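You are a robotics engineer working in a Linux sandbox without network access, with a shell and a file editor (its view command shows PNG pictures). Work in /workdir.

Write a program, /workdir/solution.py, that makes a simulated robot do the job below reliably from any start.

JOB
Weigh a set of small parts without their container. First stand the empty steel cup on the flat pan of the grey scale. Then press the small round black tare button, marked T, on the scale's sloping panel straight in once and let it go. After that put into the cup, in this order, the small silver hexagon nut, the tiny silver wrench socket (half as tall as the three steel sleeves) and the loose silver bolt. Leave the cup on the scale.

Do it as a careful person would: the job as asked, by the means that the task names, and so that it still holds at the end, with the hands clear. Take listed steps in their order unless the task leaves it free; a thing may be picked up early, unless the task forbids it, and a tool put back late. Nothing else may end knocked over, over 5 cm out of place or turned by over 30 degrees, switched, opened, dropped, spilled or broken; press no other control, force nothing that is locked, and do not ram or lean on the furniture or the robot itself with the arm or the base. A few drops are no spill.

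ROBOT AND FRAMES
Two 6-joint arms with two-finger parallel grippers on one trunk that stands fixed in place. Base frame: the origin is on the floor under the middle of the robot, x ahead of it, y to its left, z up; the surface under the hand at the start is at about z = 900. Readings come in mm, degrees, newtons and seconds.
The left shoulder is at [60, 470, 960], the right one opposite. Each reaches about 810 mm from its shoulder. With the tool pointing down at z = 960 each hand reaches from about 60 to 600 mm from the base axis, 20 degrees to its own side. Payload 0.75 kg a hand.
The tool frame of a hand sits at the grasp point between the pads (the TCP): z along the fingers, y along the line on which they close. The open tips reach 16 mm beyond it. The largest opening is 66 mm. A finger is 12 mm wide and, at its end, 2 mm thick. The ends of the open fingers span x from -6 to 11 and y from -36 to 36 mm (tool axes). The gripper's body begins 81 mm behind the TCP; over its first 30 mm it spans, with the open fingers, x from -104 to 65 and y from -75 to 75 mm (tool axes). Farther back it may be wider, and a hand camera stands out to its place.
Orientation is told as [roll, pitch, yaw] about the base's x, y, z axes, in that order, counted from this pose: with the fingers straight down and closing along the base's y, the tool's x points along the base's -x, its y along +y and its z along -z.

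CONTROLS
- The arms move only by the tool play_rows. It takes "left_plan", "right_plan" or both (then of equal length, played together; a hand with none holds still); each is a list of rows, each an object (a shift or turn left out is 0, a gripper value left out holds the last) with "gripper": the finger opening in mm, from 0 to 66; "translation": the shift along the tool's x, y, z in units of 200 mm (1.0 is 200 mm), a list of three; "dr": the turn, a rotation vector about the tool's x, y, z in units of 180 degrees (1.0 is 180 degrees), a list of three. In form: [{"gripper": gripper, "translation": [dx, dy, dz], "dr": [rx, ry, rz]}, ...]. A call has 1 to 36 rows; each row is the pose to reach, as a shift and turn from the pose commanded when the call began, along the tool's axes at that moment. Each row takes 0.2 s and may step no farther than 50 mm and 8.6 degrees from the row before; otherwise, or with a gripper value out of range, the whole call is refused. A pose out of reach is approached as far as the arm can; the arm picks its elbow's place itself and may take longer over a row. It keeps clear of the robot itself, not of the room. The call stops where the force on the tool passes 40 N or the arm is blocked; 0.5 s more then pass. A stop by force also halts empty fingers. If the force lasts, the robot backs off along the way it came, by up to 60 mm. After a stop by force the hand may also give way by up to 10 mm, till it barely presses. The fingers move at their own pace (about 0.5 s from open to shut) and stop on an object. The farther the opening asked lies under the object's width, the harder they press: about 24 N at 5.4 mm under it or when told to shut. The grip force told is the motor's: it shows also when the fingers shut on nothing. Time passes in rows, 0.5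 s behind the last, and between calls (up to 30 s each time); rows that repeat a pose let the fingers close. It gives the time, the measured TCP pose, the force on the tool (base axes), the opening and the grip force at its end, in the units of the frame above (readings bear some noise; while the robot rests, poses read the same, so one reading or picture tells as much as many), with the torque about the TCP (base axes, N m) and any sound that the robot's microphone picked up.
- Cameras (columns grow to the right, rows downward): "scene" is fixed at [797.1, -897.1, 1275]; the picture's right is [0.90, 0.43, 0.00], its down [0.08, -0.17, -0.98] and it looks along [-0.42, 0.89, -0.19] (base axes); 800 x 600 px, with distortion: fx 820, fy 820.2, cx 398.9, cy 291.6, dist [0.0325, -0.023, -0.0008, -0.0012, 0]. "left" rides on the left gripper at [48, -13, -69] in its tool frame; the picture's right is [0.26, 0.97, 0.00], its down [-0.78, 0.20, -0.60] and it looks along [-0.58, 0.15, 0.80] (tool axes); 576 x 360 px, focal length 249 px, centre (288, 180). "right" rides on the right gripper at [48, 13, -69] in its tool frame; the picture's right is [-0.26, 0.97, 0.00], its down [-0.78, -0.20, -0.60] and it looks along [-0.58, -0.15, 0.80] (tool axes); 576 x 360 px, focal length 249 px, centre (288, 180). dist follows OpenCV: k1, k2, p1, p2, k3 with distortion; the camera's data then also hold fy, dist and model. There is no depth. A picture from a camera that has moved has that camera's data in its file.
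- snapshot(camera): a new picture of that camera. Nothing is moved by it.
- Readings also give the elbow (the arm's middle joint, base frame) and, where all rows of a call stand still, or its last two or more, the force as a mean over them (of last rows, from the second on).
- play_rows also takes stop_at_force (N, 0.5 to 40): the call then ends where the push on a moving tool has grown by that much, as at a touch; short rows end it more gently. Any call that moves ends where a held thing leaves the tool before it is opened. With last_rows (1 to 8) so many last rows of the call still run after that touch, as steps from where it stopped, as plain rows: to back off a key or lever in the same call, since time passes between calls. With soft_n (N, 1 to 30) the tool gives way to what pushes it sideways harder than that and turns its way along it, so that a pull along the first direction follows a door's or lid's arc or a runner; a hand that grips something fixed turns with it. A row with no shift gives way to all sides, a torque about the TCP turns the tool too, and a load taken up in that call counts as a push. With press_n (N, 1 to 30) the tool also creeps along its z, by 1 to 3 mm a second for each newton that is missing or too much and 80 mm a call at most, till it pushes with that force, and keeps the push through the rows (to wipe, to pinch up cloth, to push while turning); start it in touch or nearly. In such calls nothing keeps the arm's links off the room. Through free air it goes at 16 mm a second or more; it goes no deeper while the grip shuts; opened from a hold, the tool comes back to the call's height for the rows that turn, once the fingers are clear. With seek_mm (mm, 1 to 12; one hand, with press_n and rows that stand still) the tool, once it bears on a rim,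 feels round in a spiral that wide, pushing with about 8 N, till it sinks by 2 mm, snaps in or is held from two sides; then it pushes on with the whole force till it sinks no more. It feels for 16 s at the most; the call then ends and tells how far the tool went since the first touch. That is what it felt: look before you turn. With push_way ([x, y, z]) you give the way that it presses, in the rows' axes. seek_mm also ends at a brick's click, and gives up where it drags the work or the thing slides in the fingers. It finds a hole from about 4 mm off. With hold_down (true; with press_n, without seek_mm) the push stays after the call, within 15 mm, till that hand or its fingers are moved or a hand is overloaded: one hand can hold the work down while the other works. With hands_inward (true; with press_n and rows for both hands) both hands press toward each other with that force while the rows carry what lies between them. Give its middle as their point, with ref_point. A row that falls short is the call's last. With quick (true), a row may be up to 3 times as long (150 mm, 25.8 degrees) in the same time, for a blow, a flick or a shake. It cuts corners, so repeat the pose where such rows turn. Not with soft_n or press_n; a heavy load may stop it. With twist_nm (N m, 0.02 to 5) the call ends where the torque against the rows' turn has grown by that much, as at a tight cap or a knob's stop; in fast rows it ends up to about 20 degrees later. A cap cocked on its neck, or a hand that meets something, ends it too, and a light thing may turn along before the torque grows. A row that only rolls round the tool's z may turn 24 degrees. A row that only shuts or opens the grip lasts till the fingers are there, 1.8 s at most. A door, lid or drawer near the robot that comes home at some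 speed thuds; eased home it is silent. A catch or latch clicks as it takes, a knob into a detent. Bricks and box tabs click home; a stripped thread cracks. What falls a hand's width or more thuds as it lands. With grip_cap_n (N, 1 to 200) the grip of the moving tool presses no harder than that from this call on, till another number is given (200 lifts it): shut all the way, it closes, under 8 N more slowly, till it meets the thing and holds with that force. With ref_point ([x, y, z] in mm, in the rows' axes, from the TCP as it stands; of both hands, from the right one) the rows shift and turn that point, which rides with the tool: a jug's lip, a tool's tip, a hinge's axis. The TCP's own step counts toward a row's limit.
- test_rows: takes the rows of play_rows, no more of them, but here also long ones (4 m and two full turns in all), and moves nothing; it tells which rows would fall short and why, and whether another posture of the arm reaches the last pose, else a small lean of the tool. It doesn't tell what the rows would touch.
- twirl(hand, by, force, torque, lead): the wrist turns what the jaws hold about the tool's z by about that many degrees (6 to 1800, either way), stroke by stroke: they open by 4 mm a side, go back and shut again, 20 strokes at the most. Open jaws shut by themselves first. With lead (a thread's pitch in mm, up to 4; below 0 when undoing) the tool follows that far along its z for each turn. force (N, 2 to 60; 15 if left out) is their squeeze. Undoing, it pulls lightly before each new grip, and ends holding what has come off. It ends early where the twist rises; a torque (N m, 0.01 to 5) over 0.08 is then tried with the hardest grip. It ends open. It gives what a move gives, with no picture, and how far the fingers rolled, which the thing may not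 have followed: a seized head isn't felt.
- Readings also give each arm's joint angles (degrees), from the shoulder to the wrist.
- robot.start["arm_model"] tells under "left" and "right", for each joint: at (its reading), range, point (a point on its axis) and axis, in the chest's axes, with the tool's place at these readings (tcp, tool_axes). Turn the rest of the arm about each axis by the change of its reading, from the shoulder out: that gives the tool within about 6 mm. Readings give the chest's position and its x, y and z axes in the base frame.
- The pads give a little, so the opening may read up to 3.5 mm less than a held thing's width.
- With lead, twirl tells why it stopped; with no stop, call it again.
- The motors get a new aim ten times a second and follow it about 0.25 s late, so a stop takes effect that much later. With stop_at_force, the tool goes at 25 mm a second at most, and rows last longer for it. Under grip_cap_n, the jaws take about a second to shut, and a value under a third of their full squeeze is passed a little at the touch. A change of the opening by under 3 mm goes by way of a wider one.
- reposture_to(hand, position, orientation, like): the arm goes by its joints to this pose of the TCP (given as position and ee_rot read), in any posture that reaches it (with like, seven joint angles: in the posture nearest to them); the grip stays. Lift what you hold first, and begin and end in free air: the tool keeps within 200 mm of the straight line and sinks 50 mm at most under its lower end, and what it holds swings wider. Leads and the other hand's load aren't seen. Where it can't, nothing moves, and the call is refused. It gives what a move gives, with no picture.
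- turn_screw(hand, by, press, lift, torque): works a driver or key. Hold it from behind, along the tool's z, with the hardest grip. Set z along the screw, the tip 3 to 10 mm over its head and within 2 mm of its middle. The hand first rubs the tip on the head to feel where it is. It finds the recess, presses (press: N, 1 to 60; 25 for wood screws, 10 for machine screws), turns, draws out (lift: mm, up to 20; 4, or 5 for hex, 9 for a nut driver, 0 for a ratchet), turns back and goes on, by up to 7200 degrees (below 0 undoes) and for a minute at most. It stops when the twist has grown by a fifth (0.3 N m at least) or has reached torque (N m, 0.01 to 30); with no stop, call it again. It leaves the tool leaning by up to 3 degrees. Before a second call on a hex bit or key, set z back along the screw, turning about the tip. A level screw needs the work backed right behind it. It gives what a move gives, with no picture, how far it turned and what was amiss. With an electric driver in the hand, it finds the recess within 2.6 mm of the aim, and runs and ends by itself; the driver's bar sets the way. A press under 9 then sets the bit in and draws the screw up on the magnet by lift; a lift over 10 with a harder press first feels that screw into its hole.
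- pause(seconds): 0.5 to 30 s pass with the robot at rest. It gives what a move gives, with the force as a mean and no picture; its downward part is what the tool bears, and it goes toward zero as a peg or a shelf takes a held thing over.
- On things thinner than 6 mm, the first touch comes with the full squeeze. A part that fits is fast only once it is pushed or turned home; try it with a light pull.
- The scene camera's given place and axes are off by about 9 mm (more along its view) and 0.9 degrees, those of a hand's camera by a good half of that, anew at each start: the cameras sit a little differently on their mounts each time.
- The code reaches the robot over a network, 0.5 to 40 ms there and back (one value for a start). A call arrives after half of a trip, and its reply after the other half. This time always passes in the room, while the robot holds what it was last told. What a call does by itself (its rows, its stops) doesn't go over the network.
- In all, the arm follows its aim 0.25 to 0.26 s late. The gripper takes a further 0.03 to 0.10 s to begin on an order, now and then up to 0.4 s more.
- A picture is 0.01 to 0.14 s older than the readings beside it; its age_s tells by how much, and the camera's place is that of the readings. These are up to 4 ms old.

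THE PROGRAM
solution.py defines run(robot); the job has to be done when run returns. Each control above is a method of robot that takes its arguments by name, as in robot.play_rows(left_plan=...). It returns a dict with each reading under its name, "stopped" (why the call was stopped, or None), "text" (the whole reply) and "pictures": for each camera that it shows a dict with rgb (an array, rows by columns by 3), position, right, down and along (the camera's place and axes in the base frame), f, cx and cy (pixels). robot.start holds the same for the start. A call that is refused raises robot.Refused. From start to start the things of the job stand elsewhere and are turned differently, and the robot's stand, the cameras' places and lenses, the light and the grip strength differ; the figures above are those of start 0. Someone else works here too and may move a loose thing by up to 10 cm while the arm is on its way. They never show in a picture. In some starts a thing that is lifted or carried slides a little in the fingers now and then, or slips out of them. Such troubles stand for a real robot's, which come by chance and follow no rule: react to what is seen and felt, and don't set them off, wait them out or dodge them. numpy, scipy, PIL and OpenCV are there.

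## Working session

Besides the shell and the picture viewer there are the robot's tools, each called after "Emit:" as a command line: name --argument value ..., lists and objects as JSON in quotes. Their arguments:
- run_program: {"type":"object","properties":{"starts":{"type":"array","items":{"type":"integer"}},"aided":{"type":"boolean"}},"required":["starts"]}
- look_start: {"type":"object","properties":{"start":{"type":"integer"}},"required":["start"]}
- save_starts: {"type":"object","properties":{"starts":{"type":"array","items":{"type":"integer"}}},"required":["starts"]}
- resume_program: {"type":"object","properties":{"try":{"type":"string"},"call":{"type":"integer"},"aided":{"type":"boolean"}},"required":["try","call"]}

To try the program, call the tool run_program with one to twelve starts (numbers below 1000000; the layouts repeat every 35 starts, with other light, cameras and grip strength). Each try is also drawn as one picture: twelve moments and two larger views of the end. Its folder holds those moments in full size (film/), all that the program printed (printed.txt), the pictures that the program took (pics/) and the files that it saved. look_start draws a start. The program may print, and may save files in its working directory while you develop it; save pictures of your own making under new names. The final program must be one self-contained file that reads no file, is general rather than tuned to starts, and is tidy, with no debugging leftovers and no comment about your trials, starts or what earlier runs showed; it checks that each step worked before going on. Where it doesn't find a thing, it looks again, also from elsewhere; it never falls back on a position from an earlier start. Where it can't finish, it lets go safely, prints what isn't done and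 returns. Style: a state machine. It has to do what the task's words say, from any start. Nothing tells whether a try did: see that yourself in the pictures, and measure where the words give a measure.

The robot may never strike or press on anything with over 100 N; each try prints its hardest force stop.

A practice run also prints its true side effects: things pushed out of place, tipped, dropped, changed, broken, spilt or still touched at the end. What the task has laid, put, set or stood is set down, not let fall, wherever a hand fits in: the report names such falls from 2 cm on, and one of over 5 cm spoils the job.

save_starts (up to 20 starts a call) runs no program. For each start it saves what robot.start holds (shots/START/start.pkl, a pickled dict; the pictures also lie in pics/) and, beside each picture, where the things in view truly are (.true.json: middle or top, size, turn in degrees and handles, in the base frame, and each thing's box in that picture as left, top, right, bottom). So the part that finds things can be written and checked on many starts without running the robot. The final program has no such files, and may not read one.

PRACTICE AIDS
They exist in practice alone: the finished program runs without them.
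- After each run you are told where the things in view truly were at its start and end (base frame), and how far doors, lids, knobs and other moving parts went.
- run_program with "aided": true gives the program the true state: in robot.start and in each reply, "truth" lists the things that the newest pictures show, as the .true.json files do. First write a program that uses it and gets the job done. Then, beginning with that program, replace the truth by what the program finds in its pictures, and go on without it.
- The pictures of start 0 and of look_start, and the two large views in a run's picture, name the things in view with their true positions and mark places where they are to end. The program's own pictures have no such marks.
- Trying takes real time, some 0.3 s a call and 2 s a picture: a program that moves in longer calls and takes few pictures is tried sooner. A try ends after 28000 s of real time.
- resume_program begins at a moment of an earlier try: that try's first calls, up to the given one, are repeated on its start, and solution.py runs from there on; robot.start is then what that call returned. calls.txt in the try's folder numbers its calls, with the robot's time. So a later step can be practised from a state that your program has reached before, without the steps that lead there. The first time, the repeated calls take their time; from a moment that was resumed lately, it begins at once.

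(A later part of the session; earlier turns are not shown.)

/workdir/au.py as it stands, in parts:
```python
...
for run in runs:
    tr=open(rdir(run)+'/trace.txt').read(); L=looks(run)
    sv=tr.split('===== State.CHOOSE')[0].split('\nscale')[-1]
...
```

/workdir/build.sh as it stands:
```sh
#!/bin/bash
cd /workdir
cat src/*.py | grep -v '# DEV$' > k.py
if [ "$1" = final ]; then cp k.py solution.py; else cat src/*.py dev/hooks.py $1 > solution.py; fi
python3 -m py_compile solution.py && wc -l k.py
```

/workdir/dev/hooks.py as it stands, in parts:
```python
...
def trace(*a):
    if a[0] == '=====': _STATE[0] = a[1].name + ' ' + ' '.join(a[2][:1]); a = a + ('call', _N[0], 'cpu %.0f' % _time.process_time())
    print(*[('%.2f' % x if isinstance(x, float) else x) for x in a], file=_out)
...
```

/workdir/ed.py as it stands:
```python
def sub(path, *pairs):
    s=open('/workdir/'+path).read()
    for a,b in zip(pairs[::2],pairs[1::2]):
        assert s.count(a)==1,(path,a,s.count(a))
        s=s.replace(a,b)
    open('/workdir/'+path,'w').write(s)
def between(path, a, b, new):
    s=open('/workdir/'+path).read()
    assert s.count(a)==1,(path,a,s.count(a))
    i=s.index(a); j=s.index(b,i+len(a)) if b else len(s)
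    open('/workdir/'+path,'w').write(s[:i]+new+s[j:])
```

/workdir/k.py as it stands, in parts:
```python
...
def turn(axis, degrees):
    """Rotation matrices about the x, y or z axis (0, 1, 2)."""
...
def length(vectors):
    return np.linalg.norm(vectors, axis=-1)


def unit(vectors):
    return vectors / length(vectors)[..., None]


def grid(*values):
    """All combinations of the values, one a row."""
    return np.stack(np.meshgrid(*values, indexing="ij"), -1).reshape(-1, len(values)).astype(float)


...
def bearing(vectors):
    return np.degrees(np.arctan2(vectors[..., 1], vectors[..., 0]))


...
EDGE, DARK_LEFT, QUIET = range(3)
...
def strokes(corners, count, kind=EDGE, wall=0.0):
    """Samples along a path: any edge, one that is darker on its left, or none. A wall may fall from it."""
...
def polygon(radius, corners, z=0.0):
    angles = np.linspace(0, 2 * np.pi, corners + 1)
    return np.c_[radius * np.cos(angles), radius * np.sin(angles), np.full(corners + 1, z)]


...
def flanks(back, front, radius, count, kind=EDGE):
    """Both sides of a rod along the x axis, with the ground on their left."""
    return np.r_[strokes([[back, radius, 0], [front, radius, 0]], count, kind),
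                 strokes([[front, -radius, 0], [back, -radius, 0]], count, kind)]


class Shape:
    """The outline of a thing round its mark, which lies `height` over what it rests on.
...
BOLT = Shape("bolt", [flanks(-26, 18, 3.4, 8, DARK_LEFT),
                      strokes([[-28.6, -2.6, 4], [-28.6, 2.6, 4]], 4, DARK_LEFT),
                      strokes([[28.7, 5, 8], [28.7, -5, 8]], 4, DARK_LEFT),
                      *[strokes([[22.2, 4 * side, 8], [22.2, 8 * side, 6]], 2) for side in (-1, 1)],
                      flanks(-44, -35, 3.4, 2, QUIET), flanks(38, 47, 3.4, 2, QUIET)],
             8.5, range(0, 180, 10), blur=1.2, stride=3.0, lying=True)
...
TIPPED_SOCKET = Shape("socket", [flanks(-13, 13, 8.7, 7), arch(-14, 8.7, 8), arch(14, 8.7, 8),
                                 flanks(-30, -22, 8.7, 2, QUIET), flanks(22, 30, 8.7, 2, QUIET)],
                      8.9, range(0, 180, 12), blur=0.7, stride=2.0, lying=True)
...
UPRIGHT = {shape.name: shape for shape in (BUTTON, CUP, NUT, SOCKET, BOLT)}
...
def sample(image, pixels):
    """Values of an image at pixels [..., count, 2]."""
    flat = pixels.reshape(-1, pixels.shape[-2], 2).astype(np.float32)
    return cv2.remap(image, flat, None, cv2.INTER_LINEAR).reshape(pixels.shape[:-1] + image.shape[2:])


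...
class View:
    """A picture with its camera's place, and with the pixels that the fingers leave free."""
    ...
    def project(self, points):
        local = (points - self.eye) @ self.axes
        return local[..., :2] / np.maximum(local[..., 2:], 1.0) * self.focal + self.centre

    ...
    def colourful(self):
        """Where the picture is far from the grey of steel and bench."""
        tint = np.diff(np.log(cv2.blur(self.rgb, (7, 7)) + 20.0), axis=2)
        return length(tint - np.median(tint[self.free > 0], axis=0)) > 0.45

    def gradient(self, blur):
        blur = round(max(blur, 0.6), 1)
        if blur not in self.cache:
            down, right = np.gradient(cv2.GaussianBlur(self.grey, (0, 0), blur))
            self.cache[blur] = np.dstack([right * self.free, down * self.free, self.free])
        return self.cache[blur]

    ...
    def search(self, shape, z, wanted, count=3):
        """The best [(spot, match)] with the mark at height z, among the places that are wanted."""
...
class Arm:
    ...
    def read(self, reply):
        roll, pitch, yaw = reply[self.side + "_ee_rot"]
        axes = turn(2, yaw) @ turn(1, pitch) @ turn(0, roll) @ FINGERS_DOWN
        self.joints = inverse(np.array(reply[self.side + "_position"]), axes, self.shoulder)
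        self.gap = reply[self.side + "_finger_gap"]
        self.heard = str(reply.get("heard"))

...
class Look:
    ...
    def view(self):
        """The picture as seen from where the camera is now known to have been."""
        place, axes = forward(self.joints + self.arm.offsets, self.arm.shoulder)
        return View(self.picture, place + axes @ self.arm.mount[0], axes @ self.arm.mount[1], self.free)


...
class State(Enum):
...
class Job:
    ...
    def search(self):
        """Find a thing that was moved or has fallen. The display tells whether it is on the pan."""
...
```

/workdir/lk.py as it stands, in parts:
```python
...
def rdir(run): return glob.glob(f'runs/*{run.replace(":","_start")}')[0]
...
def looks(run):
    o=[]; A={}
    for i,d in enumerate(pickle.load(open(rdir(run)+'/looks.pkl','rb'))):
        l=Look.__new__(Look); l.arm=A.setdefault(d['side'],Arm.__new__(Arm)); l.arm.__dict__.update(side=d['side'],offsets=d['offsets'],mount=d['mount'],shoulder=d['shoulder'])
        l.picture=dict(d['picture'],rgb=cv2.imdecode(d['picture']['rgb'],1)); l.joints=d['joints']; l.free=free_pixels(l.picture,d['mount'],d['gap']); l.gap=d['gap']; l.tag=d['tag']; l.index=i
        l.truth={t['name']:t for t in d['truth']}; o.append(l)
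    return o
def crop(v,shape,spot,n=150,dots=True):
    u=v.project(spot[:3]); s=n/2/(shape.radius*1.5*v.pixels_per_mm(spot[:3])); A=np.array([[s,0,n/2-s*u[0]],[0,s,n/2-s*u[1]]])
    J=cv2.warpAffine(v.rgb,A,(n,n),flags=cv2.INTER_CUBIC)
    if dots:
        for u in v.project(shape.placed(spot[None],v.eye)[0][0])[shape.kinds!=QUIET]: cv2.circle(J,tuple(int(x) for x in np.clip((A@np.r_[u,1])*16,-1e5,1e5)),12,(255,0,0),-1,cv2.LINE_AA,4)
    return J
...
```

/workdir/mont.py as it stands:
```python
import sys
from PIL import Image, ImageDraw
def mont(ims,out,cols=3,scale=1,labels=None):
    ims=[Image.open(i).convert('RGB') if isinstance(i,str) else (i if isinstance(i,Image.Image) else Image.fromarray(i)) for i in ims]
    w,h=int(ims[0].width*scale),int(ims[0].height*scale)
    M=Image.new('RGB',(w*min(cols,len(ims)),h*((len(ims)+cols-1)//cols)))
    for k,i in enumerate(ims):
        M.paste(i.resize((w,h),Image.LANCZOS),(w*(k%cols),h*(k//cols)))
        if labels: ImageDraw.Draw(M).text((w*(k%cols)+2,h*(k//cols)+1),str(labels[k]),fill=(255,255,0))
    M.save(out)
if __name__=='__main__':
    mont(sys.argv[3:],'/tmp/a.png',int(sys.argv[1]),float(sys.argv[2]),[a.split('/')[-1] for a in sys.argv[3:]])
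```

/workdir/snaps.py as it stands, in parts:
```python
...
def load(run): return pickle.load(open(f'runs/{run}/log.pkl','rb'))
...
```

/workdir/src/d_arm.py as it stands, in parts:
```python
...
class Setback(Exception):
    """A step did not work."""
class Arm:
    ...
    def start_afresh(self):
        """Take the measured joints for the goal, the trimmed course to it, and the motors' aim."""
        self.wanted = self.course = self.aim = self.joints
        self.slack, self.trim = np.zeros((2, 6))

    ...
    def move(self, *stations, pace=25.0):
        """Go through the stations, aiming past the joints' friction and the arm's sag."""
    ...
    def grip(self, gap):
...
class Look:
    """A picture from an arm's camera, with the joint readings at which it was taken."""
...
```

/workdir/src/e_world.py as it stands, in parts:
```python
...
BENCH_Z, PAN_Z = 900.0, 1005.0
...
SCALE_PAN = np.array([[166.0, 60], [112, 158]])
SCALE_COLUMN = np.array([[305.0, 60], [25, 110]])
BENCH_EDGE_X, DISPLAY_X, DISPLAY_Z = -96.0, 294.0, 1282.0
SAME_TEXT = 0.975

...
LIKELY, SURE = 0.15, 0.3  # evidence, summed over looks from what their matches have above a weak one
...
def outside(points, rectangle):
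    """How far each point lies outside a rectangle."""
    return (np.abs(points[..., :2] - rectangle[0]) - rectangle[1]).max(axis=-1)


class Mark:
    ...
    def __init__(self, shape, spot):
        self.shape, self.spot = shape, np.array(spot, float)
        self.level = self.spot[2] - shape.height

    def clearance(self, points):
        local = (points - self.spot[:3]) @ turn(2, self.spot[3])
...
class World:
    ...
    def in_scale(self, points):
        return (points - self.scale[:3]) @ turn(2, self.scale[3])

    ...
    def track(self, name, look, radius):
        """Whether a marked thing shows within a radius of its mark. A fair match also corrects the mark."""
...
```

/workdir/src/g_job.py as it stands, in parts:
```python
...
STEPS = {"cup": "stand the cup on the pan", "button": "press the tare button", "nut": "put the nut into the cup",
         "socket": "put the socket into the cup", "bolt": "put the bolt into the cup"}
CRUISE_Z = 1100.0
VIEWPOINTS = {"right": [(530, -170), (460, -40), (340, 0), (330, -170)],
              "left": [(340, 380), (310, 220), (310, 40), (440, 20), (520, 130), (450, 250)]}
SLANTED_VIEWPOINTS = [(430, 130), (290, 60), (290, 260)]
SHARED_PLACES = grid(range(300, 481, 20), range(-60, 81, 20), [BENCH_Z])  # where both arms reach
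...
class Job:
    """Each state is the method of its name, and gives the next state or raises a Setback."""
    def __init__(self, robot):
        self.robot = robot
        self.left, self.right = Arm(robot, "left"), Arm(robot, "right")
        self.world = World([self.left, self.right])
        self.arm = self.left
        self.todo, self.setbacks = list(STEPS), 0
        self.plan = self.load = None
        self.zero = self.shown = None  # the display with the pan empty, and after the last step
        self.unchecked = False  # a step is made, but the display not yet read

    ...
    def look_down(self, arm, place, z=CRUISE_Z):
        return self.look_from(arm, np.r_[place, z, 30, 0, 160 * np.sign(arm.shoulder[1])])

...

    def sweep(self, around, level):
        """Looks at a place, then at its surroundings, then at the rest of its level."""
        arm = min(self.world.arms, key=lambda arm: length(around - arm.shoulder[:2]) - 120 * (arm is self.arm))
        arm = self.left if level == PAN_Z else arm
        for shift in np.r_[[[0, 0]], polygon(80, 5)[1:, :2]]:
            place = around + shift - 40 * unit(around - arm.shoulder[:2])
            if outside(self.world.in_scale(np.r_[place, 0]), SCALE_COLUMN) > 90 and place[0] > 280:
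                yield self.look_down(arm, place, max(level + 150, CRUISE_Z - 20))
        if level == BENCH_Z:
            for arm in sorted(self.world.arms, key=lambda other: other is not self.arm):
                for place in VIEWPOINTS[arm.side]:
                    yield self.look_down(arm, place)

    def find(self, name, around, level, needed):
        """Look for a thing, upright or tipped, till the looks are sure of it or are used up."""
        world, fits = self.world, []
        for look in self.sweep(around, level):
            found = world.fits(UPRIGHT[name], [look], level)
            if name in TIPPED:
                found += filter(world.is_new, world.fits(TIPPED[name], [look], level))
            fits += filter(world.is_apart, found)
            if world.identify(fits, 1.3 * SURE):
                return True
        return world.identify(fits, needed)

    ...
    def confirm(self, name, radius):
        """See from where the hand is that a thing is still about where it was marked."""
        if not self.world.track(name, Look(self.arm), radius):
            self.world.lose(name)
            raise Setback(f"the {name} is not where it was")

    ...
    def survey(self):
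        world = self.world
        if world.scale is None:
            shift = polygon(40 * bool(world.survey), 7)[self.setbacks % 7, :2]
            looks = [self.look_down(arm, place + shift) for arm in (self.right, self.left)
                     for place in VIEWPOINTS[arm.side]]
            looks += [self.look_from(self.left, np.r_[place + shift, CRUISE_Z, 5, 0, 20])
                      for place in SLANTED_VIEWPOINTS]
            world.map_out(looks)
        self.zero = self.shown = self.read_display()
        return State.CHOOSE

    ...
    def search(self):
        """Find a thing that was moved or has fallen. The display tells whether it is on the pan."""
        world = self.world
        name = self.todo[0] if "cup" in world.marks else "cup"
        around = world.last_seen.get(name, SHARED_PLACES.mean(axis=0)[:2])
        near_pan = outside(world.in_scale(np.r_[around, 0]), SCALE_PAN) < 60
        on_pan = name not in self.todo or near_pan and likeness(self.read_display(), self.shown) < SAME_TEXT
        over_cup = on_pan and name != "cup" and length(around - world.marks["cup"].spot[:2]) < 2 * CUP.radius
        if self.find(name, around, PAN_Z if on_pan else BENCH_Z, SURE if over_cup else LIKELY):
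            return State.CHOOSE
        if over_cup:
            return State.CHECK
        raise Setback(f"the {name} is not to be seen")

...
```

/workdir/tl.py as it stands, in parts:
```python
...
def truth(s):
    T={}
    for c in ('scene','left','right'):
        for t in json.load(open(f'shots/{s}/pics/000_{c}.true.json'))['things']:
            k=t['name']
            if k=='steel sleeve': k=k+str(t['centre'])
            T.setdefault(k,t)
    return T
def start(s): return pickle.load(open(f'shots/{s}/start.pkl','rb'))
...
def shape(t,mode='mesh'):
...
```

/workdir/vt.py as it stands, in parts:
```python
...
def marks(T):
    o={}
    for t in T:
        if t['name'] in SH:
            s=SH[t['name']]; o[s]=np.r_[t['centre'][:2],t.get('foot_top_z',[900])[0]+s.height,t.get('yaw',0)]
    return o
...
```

View /tmp/a.png

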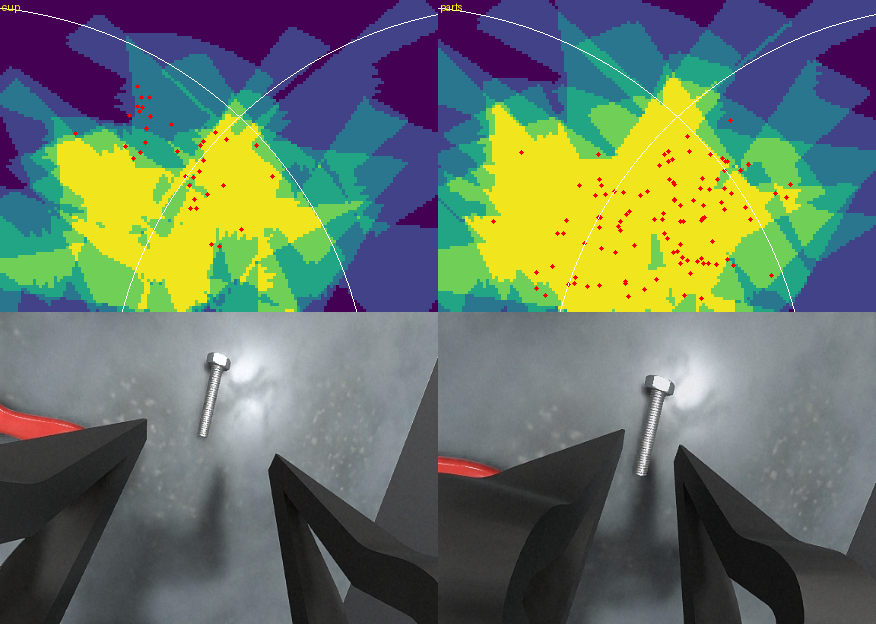

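```bash
cd /workdir && python3 - <<'E'
from ed import *
W='src/e_world.py'; P='src/f_plan.py'; G='src/g_job.py'; A='src/d_arm.py'
sub(W,'SAME_TEXT = 0.975','SAME_TEXT = 0.97',
'''        self.level = self.spot[2] - shape.height
''','''        self.level = self.spot[2] - shape.height
        self.trusted = False  # it was missed in one look, but others showed it still in its place
''')
sub(G,'''SLANTED_VIEWPOINTS =''','''OUTER_VIEWPOINTS = {"right": [(560, -80), (450, -280)], "left": [(590, 190), (630, 280)]}
SLANTED_VIEWPOINTS =''',
'''        if not self.world.track(name, Look(self.arm), radius):''','''        if not (self.world.track(name, Look(self.arm), radius) or self.world.marks[name].trusted):''',
'''SURE if over_cup else LIKELY):
''','''SURE if over_cup else LIKELY):
            world.marks[name].trusted = length(world.marks[name].spot[:2] - around) < 4
''',
'''            shift = polygon(40 * bool(world.survey), 7)[self.setbacks % 7, :2]
''','''            shift = self.new_shift()
''',
'''        self.todo, self.setbacks = list(STEPS), 0
''','''        self.todo, self.setbacks, self.rounds = list(STEPS), 0, 0
''')
between(G,'    def sweep(self, around, level):','    def find(','''    def new_shift(self):
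        """A shift for the viewpoints, so that each round of looks is made from elsewhere."""
        self.rounds += 1
        return polygon(35 * (self.rounds > 1), 7)[3 * self.rounds % 7, :2]

    def sweep(self, around, level):
        """Looks at a place, then at its surroundings, then at the rest of its level."""
        world, shift = self.world, self.new_shift()
        arms = sorted(world.arms, key=lambda arm: length(around - arm.shoulder[:2]) - 120 * (arm is self.arm))
        first = self.left if level == PAN_Z else arms[0]
        middle = around - 40 * unit(around - first.shoulder[:2])
        stands = [(first, place) for place in (middle - shift, *(middle + polygon(80, 5)[1:, :2]))]
        if level == BENCH_Z:
            stands += [(arm, place) for arm in arms for place in VIEWPOINTS[arm.side] + OUTER_VIEWPOINTS[arm.side]]
        for arm, place in stands:
            place = np.maximum(place + shift, [290, -np.inf])
            if outside(world.in_scale(np.r_[place, 0]), SCALE_COLUMN) > 90:
                yield self.look_down(arm, place, max(level + 150, CRUISE_Z - 10))

''')
E
cat > dev/e5.py <<'E'

# practice harness: drops things on purpose
_carry = Job.carry; _DROPS = {}
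def _drop_carry(self, pose):
    arm, world, name = self.arm, self.world, self.load.name
    if not _DROPS:
        self.rng = np.random.default_rng(int(abs(self.robot.start['left_position'][0]) * 10) + _SEED)
        _DROPS.update({n: list(v) for n, v in _PLAN.items()})
    if arm is self.right or not _DROPS[name] or world.marks[name].level == PAN_Z: return _carry(self, pose)
    where = _DROPS[name].pop(0); move = arm.move
    def cut(*st, pace=25.0):
        del arm.move
        S = np.array(st); o = outside(world.in_scale(S[:, :3]), SCALE_PAN)
        ok = np.flatnonzero({'bench': (o > 15) & (S[:, 2] > 975), 'pan': o < -25, 'any': o < 1e9}[where])
        k = self.rng.choice(ok) if len(ok) else 0
        move(*st[:k + 1]); trace('DROP', name, where, arm.pose); Look(arm)
        arm.grip(arm.gap + (14 if name == 'cup' else 4)); arm.grip(0); arm.start_afresh()
        raise Setback('drop ' + name + ' ' + where)
    arm.move = cut
    _carry(self, pose)
Job.carry = _drop_carry
_SEED = 0
_PLAN = dict(cup=[], nut=['bench', 'pan'], socket=['bench', 'pan'], bolt=['bench', 'pan'])
E
./build.sh dev/e5.py
```

```text
1239 k.py
```

Emit:
run_program --starts '[14,19,26,28]' --aided true

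```text
start 14: the program ran to its end; ended at 568 s after 303 calls; force stops 0; side effects: none; picture: runs/013_start14/film.png
truly, at the start (base frame, mm): steel cup middle [506.0, 166.0, 925.0], turned 169.0 degrees; parts scale pan top [510.0, 400.0, 1005.0], turned -90.0 degrees; parts scale tare button middle [346.0, 340.0, 964.0], slid to -0.0 (shut 0.0, open 2.0); nut middle [434.0, 137.0, 904.0], turned -16.0 degrees; socket middle [282.0, 150.0, 914.0], turned 81.0 degrees; bolt middle [340.0, 1.0, 909.0], turned 131.0 degrees; parts scale middle [490.0, 400.0, 1110.0], turned -90.0 degrees; vee block middle [575.0, -430.0, 944.0], turned -86.0 degrees; setup block middle [565.0, -675.0, 934.0], turned 2.0 degrees; vee block middle [560.0, -275.0, 922.0], turned -2.0 degrees; left bench drawer middle [444.0, 371.0, 754.0], slid to 0.0 (shut 0.0, open 360.0); steel sleeve middle [550.0, -180.0, 927.0], turned -90.0 degrees
truly, at the end (base frame, mm): steel cup middle [473.0, 401.0, 1030.0], turned -165.0 degrees; parts scale pan top [510.0, 400.0, 1005.0], turned -90.0 degrees; parts scale tare button middle [346.0, 340.0, 964.0], slid to -0.0 (shut 0.0, open 2.0); bolt middle [466.0, 379.0, 1038.0], turned 4.0 degrees; parts scale middle [490.0, 400.0, 1110.0], turned -90.0 degrees; hand brush middle [339.0, 700.0, 939.0], turned 0.0 degrees; vee block middle [575.0, -430.0, 944.0], turned -86.0 degrees; setup block middle [565.0, -675.0, 934.0], turned 2.0 degrees; vee block middle [560.0, -275.0, 922.0], turned -2.0 degrees; wire wheel deburrer plug middle [600.0, 737.0, 985.0], turned 0.0 degrees; steel sleeve middle [550.0, -180.0, 927.0], turned -90.0 degrees
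truly, parts that move: parts scale tare button slides from 0 (shut) to 2 (open) mm: -0 at the start, -0 to 2.1 on the way, -0 at the end; left bench drawer slides from 0 (shut) to 360 (open) mm: 0 at the start, 0 to 0 on the way, 0 at the end; ink pad lid turns from 0 (shut) to 175 (open) degrees: -0 at the start, -0 to -0 on the way, -0 at the end; right bench drawer slides from 0 (shut) to 360 (open) mm: 0 at the start, 0 to 0 on the way, 0 at the end; wire wheel turns from 0 (shut) to 360 (open) degrees: 0 at the start, 0 to 0 on the way, 0 at the end; deburrer power button slides from 0 (shut) to 4 (open) mm: -0 at the start, -0 to -0 on the way, -0 at the end
fill: drop nut bench
fill: drop nut pan
fill: drop socket bench
fill: drop socket pan
fill: drop bolt bench
fill: drop bolt pan

start 19: the program ran to its end; ended at 703 s after 399 calls; force stops 0; side effects: none; picture: runs/013_start19/film.png
truly, at the start (base frame, mm): steel cup middle [465.0, 90.0, 925.0], turned 140.0 degrees; parts scale pan top [560.0, 350.0, 1005.0], turned -90.0 degrees; parts scale tare button middle [396.0, 290.0, 964.0], slid to -0.0 (shut 0.0, open 2.0); nut middle [331.0, -8.0, 904.0], turned 81.0 degrees; socket middle [452.0, 5.0, 914.0], turned 153.0 degrees; bolt middle [446.0, -77.0, 909.0], turned -31.0 degrees; parts scale middle [540.0, 350.0, 1110.0], turned -90.0 degrees; vee block middle [625.0, -480.0, 944.0], turned -86.0 degrees; vee block middle [610.0, -325.0, 922.0], turned -2.0 degrees; steel sleeve middle [600.0, -230.0, 927.0], turned -90.0 degrees; right bench drawer middle [494.0, -469.0, 754.0], slid to 0.0 (shut 0.0, open 360.0)
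truly, at the end (base frame, mm): steel cup middle [521.0, 349.0, 1030.0], turned 169.0 degrees; parts scale pan top [560.0, 350.0, 1005.0], turned -90.0 degrees; parts scale tare button middle [396.0, 290.0, 964.0], slid to -0.0 (shut 0.0, open 2.0); socket middle [562.0, 20.0, 908.0], turned -118.0 degrees; bolt middle [446.0, -77.0, 909.0], turned -31.0 degrees; hand brush middle [389.0, 650.0, 939.0], turned 0.0 degrees; parts scale middle [540.0, 350.0, 1110.0], turned -90.0 degrees; vee block middle [633.0, -480.0, 944.0], turned -93.0 degrees; vee block middle [610.0, -325.0, 922.0], turned -2.0 degrees; right bench drawer middle [494.0, -469.0, 754.0], slid to 0.0 (shut 0.0, open 360.0); steel sleeve middle [600.0, -230.0, 927.0], turned -90.0 degrees; wire wheel deburrer plug middle [650.0, 687.0, 985.0], turned 0.0 degrees
truly, parts that move: parts scale tare button slides from 0 (shut) to 2 (open) mm: -0 at the start, -0 to 2 on the way, -0 at the end; right bench drawer slides from 0 (shut) to 360 (open) mm: 0 at the start, 0 to 0 on the way, 0 at the end; left bench drawer slides from 0 (shut) to 360 (open) mm: 0 at the start, 0 to 0 on the way, 0 at the end; ink pad lid turns from 0 (shut) to 175 (open) degrees: -0 at the start, -0 to -0 on the way, -0 at the end; deburrer power button slides from 0 (shut) to 4 (open) mm: -0 at the start, -0 to -0 on the way, -0 at the end
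fill: drop nut bench
fill: drop nut pan
fill: drop socket bench
grasp: the fingers are held up over the socket
grasp: the fingers are held up over the socket
grasp: the fingers are held up over the socket
grasp: the fingers are held up over the socket
grasp: the fingers are held up over the socket
grasp: the fingers are held up over the socket
grasp: the fingers are held up over the socket
grasp: the fingers are held up over the socket
grasp: the fingers are held up over the socket
grasp: the fingers are held up over the socket
grasp: the fingers are held up over the socket
grasp: the fingers are held up over the socket
grasp: the fingers are held up over the socket
grasp: the fingers are held up over the socket
grasp: the fingers are held up over the socket
Not done: put the socket into the cup; put the bolt into the cup

start 26: the program ran to its end; ended at 734 s after 384 calls; force stops 0; side effects: none; picture: runs/013_start26/film.png
truly, at the start (base frame, mm): steel cup middle [574.0, 167.0, 925.0], turned -161.0 degrees; parts scale pan top [510.0, 400.0, 1005.0], turned -90.0 degrees; parts scale tare button middle [346.0, 340.0, 964.0], slid to -0.0 (shut 0.0, open 2.0); nut middle [346.0, 127.0, 904.0], turned -63.0 degrees; socket middle [450.0, 164.0, 914.0], turned 52.0 degrees; bolt middle [461.0, -66.0, 909.0], turned -119.0 degrees; parts scale middle [490.0, 400.0, 1110.0], turned -90.0 degrees; vee block middle [575.0, -430.0, 944.0], turned -86.0 degrees; setup block middle [565.0, -675.0, 934.0], turned 2.0 degrees; vee block middle [560.0, -275.0, 922.0], turned -2.0 degrees; steel sleeve middle [550.0, -180.0, 927.0], turned -90.0 degrees
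truly, at the end (base frame, mm): steel cup middle [474.0, 400.0, 1030.0], turned -140.0 degrees; parts scale pan top [510.0, 400.0, 1005.0], turned -90.0 degrees; bolt middle [486.0, 325.0, 1012.0], turned 90.0 degrees; parts scale middle [490.0, 400.0, 1110.0], turned -90.0 degrees; hand brush middle [339.0, 700.0, 939.0], turned 0.0 degrees; vee block middle [575.0, -430.0, 944.0], turned -86.0 degrees; vee block middle [560.0, -275.0, 922.0], turned -2.0 degrees; setup block middle [565.0, -675.0, 934.0], turned 2.0 degrees; wire wheel deburrer plug middle [600.0, 737.0, 985.0], turned 0.0 degrees; steel sleeve middle [550.0, -180.0, 927.0], turned -90.0 degrees
truly, parts that move: parts scale tare button slides from 0 (shut) to 2 (open) mm: -0 at the start, -0 to 2 on the way, -0 at the end; press ram slides from 0 (shut) to 40 (open) mm: 0 at the start, 0 to 0 on the way, 0 at the end; ink pad lid turns from 0 (shut) to 175 (open) degrees: -0 at the start, -0 to -0 on the way, -0 at the end; wire wheel turns from 0 (shut) to 360 (open) degrees: 0 at the start, 0 to 0 on the way, 0 at the end
fill: drop nut bench
fill: drop nut pan
fill: drop socket bench
fill: drop socket pan
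fill: drop bolt bench
fill: drop bolt pan
approach: the bolt is not where it was
fill: stopped in row 15 (left hand): the held thing left the tool; the commanded pose is now the measured one

start 28: the program ran to its end; ended at 943 s after 432 calls; force stops 0; side effects: none; picture: runs/013_start28/film.png
truly, at the start (base frame, mm): steel cup middle [523.0, 158.0, 925.0], turned 135.0 degrees; parts scale pan top [510.0, 400.0, 1005.0], turned -90.0 degrees; parts scale tare button middle [346.0, 340.0, 964.0], slid to -0.0 (shut 0.0, open 2.0); nut middle [392.0, 186.0, 904.0], turned 79.0 degrees; socket middle [398.0, 129.0, 914.0], turned 132.0 degrees; bolt middle [390.0, -10.0, 909.0], turned -43.0 degrees; parts scale middle [490.0, 400.0, 1110.0], turned -90.0 degrees; vee block middle [575.0, -430.0, 944.0], turned -86.0 degrees; setup block middle [565.0, -675.0, 934.0], turned 2.0 degrees; vee block middle [560.0, -275.0, 922.0], turned -2.0 degrees; hand brush middle [339.0, 700.0, 939.0], turned 0.0 degrees; steel sleeve middle [550.0, -180.0, 927.0], turned -90.0 degrees
truly, at the end (base frame, mm): steel cup middle [472.0, 401.0, 1030.0], turned 160.0 degrees; parts scale pan top [510.0, 400.0, 1005.0], turned -90.0 degrees; parts scale tare button middle [346.0, 340.0, 964.0], slid to -0.0 (shut 0.0, open 2.0); socket middle [585.0, 240.0, 908.0], turned 91.0 degrees; bolt middle [390.0, -10.0, 909.0], turned -43.0 degrees; parts scale middle [490.0, 400.0, 1110.0], turned -90.0 degrees; hand brush middle [339.0, 700.0, 939.0], turned 0.0 degrees; vee block middle [575.0, -430.0, 944.0], turned -86.0 degrees; setup block middle [565.0, -675.0, 934.0], turned 2.0 degrees; vee block middle [560.0, -275.0, 922.0], turned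 -2.0 degrees; wire wheel deburrer plug middle [600.0, 737.0, 985.0], turned 0.0 degrees; steel sleeve middle [550.0, -180.0, 927.0], turned -90.0 degrees
truly, parts that move: parts scale tare button slides from 0 (shut) to 2 (open) mm: -0 at the start, -0 to 2 on the way, -0 at the end; ink pad lid turns from 0 (shut) to 175 (open) degrees: -0 at the start, -0 to -0 on the way, -0 at the end; right bench drawer slides from 0 (shut) to 360 (open) mm: 0 at the start, 0 to 0 on the way, 0 at the end
fill: drop nut bench
fill: drop nut pan
fill: drop socket bench
approach: the fingers find no way to the socket
approach: the socket is not where it was
approach: the fingers find no way to the socket
approach: the fingers find no way to the socket
approach: the fingers find no way to the socket
approach: the fingers find no way to the socket
approach: the fingers find no way to the socket
approach: the fingers find no way to the socket
approach: the fingers find no way to the socket
approach: the fingers find no way to the socket
approach: the fingers find no way to the socket
approach: the fingers find no way to the socket
approach: the fingers find no way to the socket
approach: the fingers find no way to the socket
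approach: the fingers find no way to the socket
Not done: put the socket into the cup; put the bolt into the cup
```

```bash
cd /workdir && python3 - <<'E'
from lk import *
import re
ims=[];labs=[]
for s in (14,19,26,28):
    run=f'13:{s}'; L=looks(run); tr=open(rdir(run)+'/trace.txt').read()
    for m in re.finditer(r'(?:DROP (\w+) (\w+) (\[.*?\])|Setback stopped.*?State.RECOVER \[.(\w+))(.*?)State.(APPROACH|CHECK)',tr,re.S):
        n=m.group(1) or m.group(4); idx=[int(x) for x in re.findall(r'look (\d+)[^\n]*\ngroups',m.group(5))]
        t=[L[i].truth[n] for i in idx if n in L[i].truth]; t=t[-1] if t else None
        g=re.findall(r'groups \w+ ?([^|\n]*)',m.group(5))[-1]
        print(run,n,m.group(2),m.group(3) and np.array(m.group(3)[1:-1].split(),float)[:3].round(),'->',t and (t['centre'],t['tilt']),'looks',idx[0],len(idx),re.sub(' +',' ',g))
        if t:
            v=L[idx[-1] if len(idx)<6 else idx[0]].view(); ims.append(crop(v,BOLT,np.r_[t['centre'],0],150,False)); labs.append(f'{s} {n} {idx[-1]}')
    p=None
    for l in L:
        for t in pickle.loads(pickle.dumps([])): pass
    D=pickle.load(open(rdir(run)+'/looks.pkl','rb'))
    print([(i,t['centre'][0],t['yaw']) for i,d in enumerate(D) for t in d['truth'] if t['name']=='vee block' and t['centre'][2]>940 and (p!=(p:=(t['centre'],t['yaw'])))])
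mont(ims,'/tmp/a.png',7,1.0,labs)
E
```

```text
13:14 nut bench [ 460.  176. 1001.] -> ([475.0, 174.0, 904.0], 180) looks 30 1 0.47 [469. 168. 908. 38.] 30:0.87 
13:14 nut pan [ 443.  340. 1089.] -> ([454.0, 338.0, 1009.0], 180) looks 37 3 0.43 [ 450. 332. 1013. 22.] 39:0.70,37:0.64,38:0.57 
13:14 socket bench [ 431.  178. 1000.] -> ([502.0, 146.0, 914.0], 0) looks 53 1 0.47 [496. 142. 928. 47.] 53:0.87 
13:14 socket pan [ 450.  328. 1087.] -> ([493.0, 346.0, 1013.0], 90) looks 60 3 0.49 TIPPED [ 489. 340. 1014. 55.] 62:0.75,60:0.70,61:0.58 
13:14 bolt bench [ 465.  196. 1040.] -> ([453.0, 171.0, 908.0], 60) looks 77 2 0.49 [449. 168. 908. 305.] 78:0.76,77:0.73 
13:14 bolt pan [ 443.  395. 1130.] -> ([466.0, 379.0, 1038.0], 69) looks 85 6 0.08 [ 582. 535. 1014. 178.] 89:0.48 
[(11, 575.0, -86.0)]
13:19 nut bench [ 510.  138. 1008.] -> ([525.0, 135.0, 904.0], 0) looks 31 1 0.50 [518. 137. 908. 30.] 31:0.90 
13:19 nut pan [ 485.  335. 1115.] -> ([521.0, 365.0, 1017.0], 90) looks 40 6 0.12 TIPPED [ 647. 360. 1022. 4.] 45:0.52 
13:19 socket bench [ 507.  176. 1059.] -> ([562.0, 20.0, 908.0], 90) looks 53 18 0.23 [ 570. -429. 928. 20.] 70:0.63 
[(11, 625.0, -86.0), (73, 633.0, -93.0)]
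13:26 nut bench [454. 172. 997.] -> ([537.0, 152.0, 904.0], 180) looks 30 1 0.48 [537. 145. 908. 24.] 30:0.88 
13:26 nut pan [ 459.  282. 1045.] -> ([466.0, 286.0, 1009.0], 180) looks 38 6 0.36 [ 467. 280. 1013. 17.] 41:0.66,39:0.61,42:0.55 
13:26 socket bench [467. 179. 988.] -> ([505.0, 155.0, 908.0], 90) looks 58 12 0.40 TIPPED [505. 151. 909. 2.] 69:0.64,59:0.63,63:0.59 
13:26 socket pan [ 445.  402. 1128.] -> ([476.0, 410.0, 1017.0], 90) looks 76 6 0.09 TIPPED [ 444. 411. 1014. 69.] 76:0.49 
13:26 bolt bench [419. 138. 983.] -> ([459.0, 105.0, 907.0], 60) looks 95 2 0.52 [462. 102. 908. 30.] 95:0.79,96:0.75 
13:26 bolt pan [ 460.  297. 1053.] -> ([456.0, 292.0, 1012.0], 60) looks 103 5 0.43 [ 460. 289. 1014. 53.] 107:0.83 
13:26 bolt None None -> ([486.0, 325.0, 1012.0], 60) looks 120 6 0.19 [ 485. 323. 1014. 273.] 123:0.56,124:0.51 
[(3, 575.0, -86.0)]
13:28 nut bench [ 462.  194. 1018.] -> ([473.0, 185.0, 904.0], 0) looks 31 1 0.49 [466. 181. 908. 2.] 31:0.89 
13:28 nut pan [ 442.  351. 1093.] -> ([448.0, 355.0, 1009.0], 0) looks 38 4 0.46 [ 441. 351. 1013. 9.] 38:0.70,40:0.65,41:0.65 
13:28 socket bench [ 457.  179. 1009.] -> ([585.0, 240.0, 908.0], 90) looks 56 19 0.37 TIPPED [642. 67. 909. 91.] 66:0.77 
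[(0, 575.0, -86.0)]
```

View /tmp/a.png

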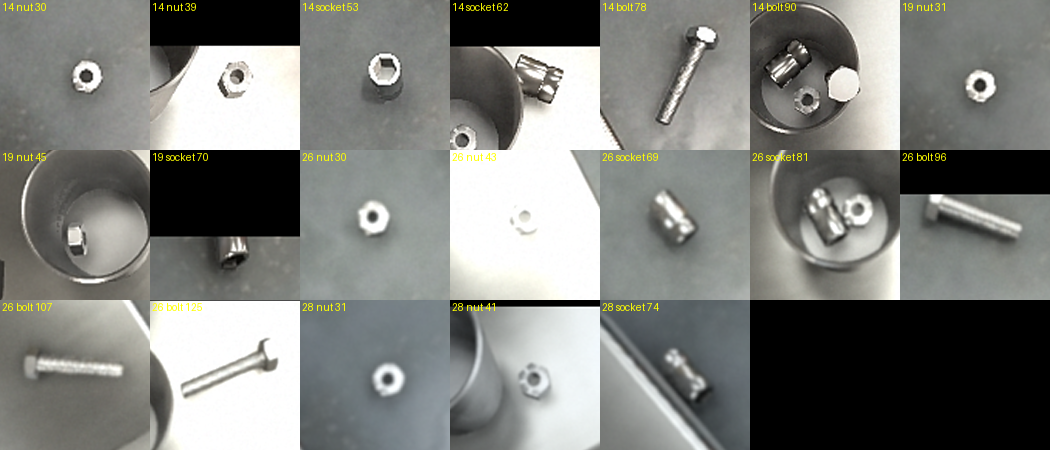

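```bash
cd /workdir && cat > ds.py <<'E'
from lk import *
import re
NAME={'cup':'steel cup'}
def gauge(run):
    tr=open(rdir(run)+'/trace.txt').read(); A=[];B=[]
    for m in re.finditer(r'^fit (?:nut|socket|cup) was \[(.*?)\] \[(.*?)\] (\S+) .*true \[(.*?)\]',tr,re.M):
        a=(np.array(m.group(1).split(),float)+np.array(m.group(2).split(),float))[:2]; b=np.array(m.group(4).split(','),float)[:2]
        if float(m.group(3))>.6 and length(a-b)<18: A.append(a);B.append(b)
    A=np.array(A)-[60,470];B=np.array(B)-[60,470]; t=np.median(bearing(A)-bearing(B))
    return lambda p:(turn(2,t)@(np.array(p)-[60,470,0]))+[60,470,0]
def collect(runs,name,cond):
    out=[]
    for run in runs:
        g=gauge(run); seen=set()
        for l in looks(run):
            t=l.truth.get(NAME.get(name,name))
            if t and l.gap>25 and cond(t):
                p=g(t['centre']); v=l.view(); key=(tuple(t['centre']),tuple((v.eye/12).round()))
                if key not in seen and unit(v.eye-p)[2]>.55 and sample(v.free,v.project(p+polygon(UPRIGHT[name].radius+4,8))[None]).mean()>.85:
                    seen.add(key); out.append((run,l.index,l.picture,v.eye,v.axes,np.uint8(v.free),p,t))
    return out
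def view(d): return View(d[2],d[3],d[4],np.float32(d[5]))
def allruns(*n): return ['%d:%s'%(k,d.split('start')[1]) for k in n for d in sorted(glob.glob('runs/%03d_start*'%k))]
def test(D,shape,show=False,n=100,r=8):
    ms=[];ims=[];labs=[]
    for d in D:
        v=view(d); p=d[6]; z=(900 if p[2]<990 else 1005)+shape.height
        f=v.search(shape,z,lambda q: length((q-p)[:,:2])<r); ms.append(f[0][1] if f else 0)
        if show: ims.append(crop(v,shape,f[0][0] if f else np.r_[p,0],n)); labs.append('%s.%d %.2f'%(d[0].split(':')[1],d[1],ms[-1]))
    if show: mont(ims,'/tmp/a.png',1300//n,1.0,labs)
    return np.array(ms)
E
cat > t19.py <<'E'
from ds import *
D=collect(allruns(13),'socket',lambda t:t['tilt']>80 and (t['centre'][2]<910 or 1011<t['centre'][2]<1015))
pickle.dump(D,open('/tmp/ts.pkl','wb')); print(len(D))
print(np.percentile(test(D[:52],TIPPED_SOCKET,True),[10,25,50,75,90])*100)
D=collect(allruns(13),'bolt',lambda t:1011<t['centre'][2]<1015); pickle.dump(D,open('/tmp/bp.pkl','wb')); print(len(D))
D=collect(allruns(12,10),'bolt',lambda t:t['centre'][2]<910); pickle.dump(D,open('/tmp/bb.pkl','wb')); print(len(D))
E
python3 t19.py
```

```text
46
[41.3 46.5 50.4 56.7 64.5]
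13
129
```

View /tmp/a.png

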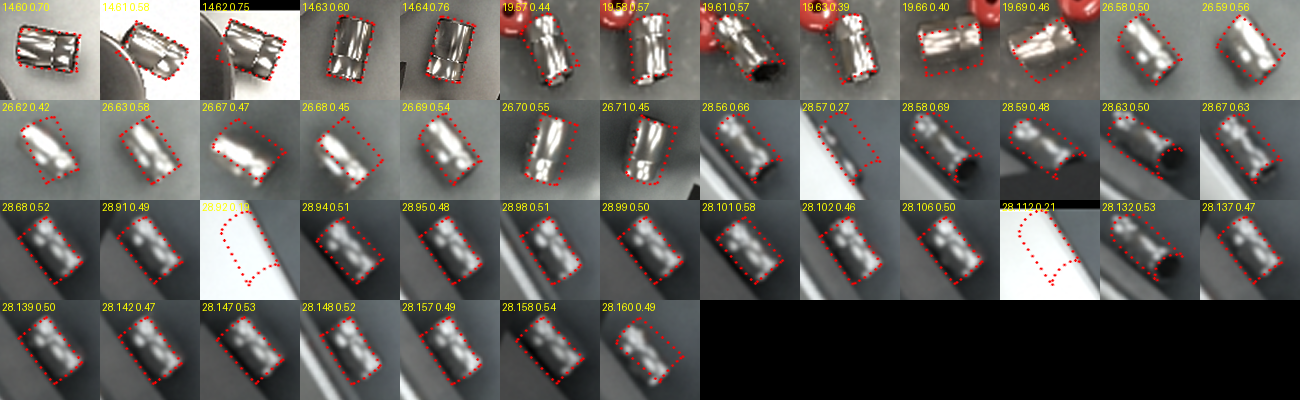

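```bash
cd /workdir && cat > t20.py <<'E'
from ds import *
P=pickle.load(open('/tmp/bp.pkl','rb')); B=pickle.load(open('/tmp/bb.pkl','rb'))
m=test(B,BOLT); print('bench',np.percentile(m,[0,5,10,25,50])*100); W=[B[i] for i in np.argsort(m)[:13]]
D=P+W
print('bright',(test(D,BOLT)*100).round())
def dark(r,blur):
    return Shape("bolt", [flanks(18, -26, r, 8, DARK_LEFT), strokes([[-29, 3, 3], [-29, -3, 3]], 3), strokes([[28.7, -6, 6], [28.7, 6, 6]], 4),
       flanks(22.5, 28.5, 9, 2), *[strokes([[22.2, 5.5 * side, 3], [22.2, 8.5 * side, 3]], 2) for side in (-1, 1)],
       flanks(-44, -35, r, 2, QUIET), flanks(38, 47, r, 2, QUIET)], 8.5, range(0,180,10), blur=blur, stride=3.0, lying=True)
for r,b in ((4.8,.6),(5.2,1.0),(5,.8)): print(r,b,(test(D,dark(r,b),True)*100).round())
E
python3 t20.py
cat > t21.py <<'E'
from ds import *
ims=[]
for run in ('13:19','13:28','12:18','10:11'):
    xs=np.arange(240,760,2); ys=np.arange(-400,400,2); P=grid(xs,ys,[904]); bare=np.zeros(len(P),bool); 
    for l in looks(run)[:13]:
        v=l.view(); b=(cv2.dilate(length(v.gradient(1.0)[...,:2]),np.ones((9,9)))<0.035)&(v.free>0)&~v.colourful()
        u=np.clip(v.project(P).astype(int),0,[575,359]); bare|=b[u[:,1],u[:,0]]&(unit(v.eye-P)[:,2]>.55)
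    ims.append(np.dstack([np.uint8(bare.reshape(len(xs),-1)[::-1,::-1]*200)]*3))
mont(ims,'/tmp/b.png',4,0.8,['']*4)
E
python3 t21.py
```

```text
bench [25.5 62.2 66.2 73.  78.6]
bright [25.  0. 42. 83.  0.  0. 28. 63. 74.  0. 36. 56. 51. 26. 43. 51. 54. 56. 59. 62. 63. 63. 63. 65. 66. 66.]
4.8 0.6 [57. 53. 43. 47. 65. 50. 70. 58. 36. 57. 59. 53. 44. 23. 42. 19. 75. 25. 48. 59. 39. 66. 29. 49. 41. 24.]
5.2 1.0 [54. 49. 49. 45. 55. 57. 66. 50. 34. 56. 58. 49. 39. 43. 40. 18. 74. 29. 53. 40. 34. 66. 29. 47. 55. 32.]
5 0.8 [56. 51. 51. 46. 62. 58. 69. 54. 35. 54. 59. 50. 43. 45. 40. 19. 74. 22. 45. 44. 40. 69. 29. 48. 61. 25.]
```

View /tmp/a.png

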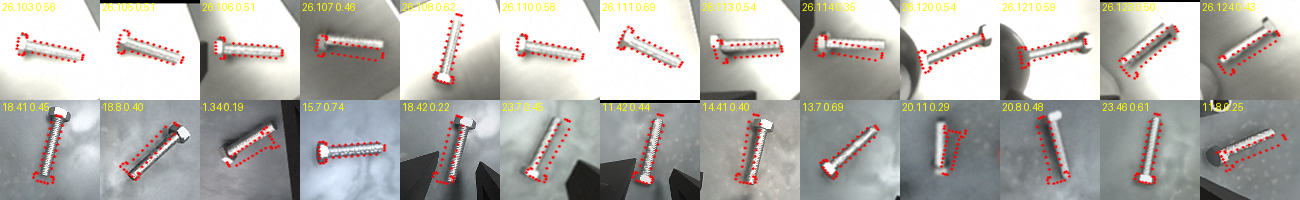

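View /tmp/b.png

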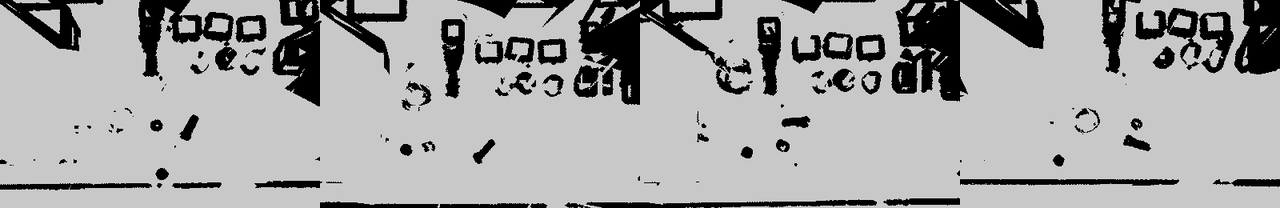

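```bash
cd /workdir && cat > t20.py <<'E'
from ds import *
D=pickle.load(open('/tmp/bp.pkl','rb'))
def dark(r,blur,h):
    return Shape("bolt", [flanks(18, -26, r, 7, DARK_LEFT), strokes([[-29, 3, 2], [-29, -3, 2]], 3, DARK_LEFT), 
       strokes([[21.5, -5.5, 0], [21.5, -h, 0], [29.3, -h, 0], [29.3, 0, 6], [29.3, h, 0], [21.5, h, 0], [21.5, 5.5, 0]], 3, DARK_LEFT),
       flanks(-44, -35, r, 2, QUIET), flanks(38, 47, r, 2, QUIET)], 8.5, range(0,180,10), blur=blur, stride=3.0, lying=True)
for r,b,h in ((4.8,.6,9),(5.2,1.0,9.5),(5,.8,9)): print(r,b,(test(D,dark(r,b,h),True)*100).round())
E
python3 t20.py
```

```text
4.8 0.6 [40. 43. 39. 17.  0. 49. 61. 44. 26. 30. 43. 27. 26.]
5.2 1.0 [43. 39. 35. 19.  0. 49. 55. 38. 25. 29. 37. 26. 25.]
5 0.8 [42. 41. 34. 18.  0. 48. 59. 43. 26. 29. 40. 27. 25.]
```

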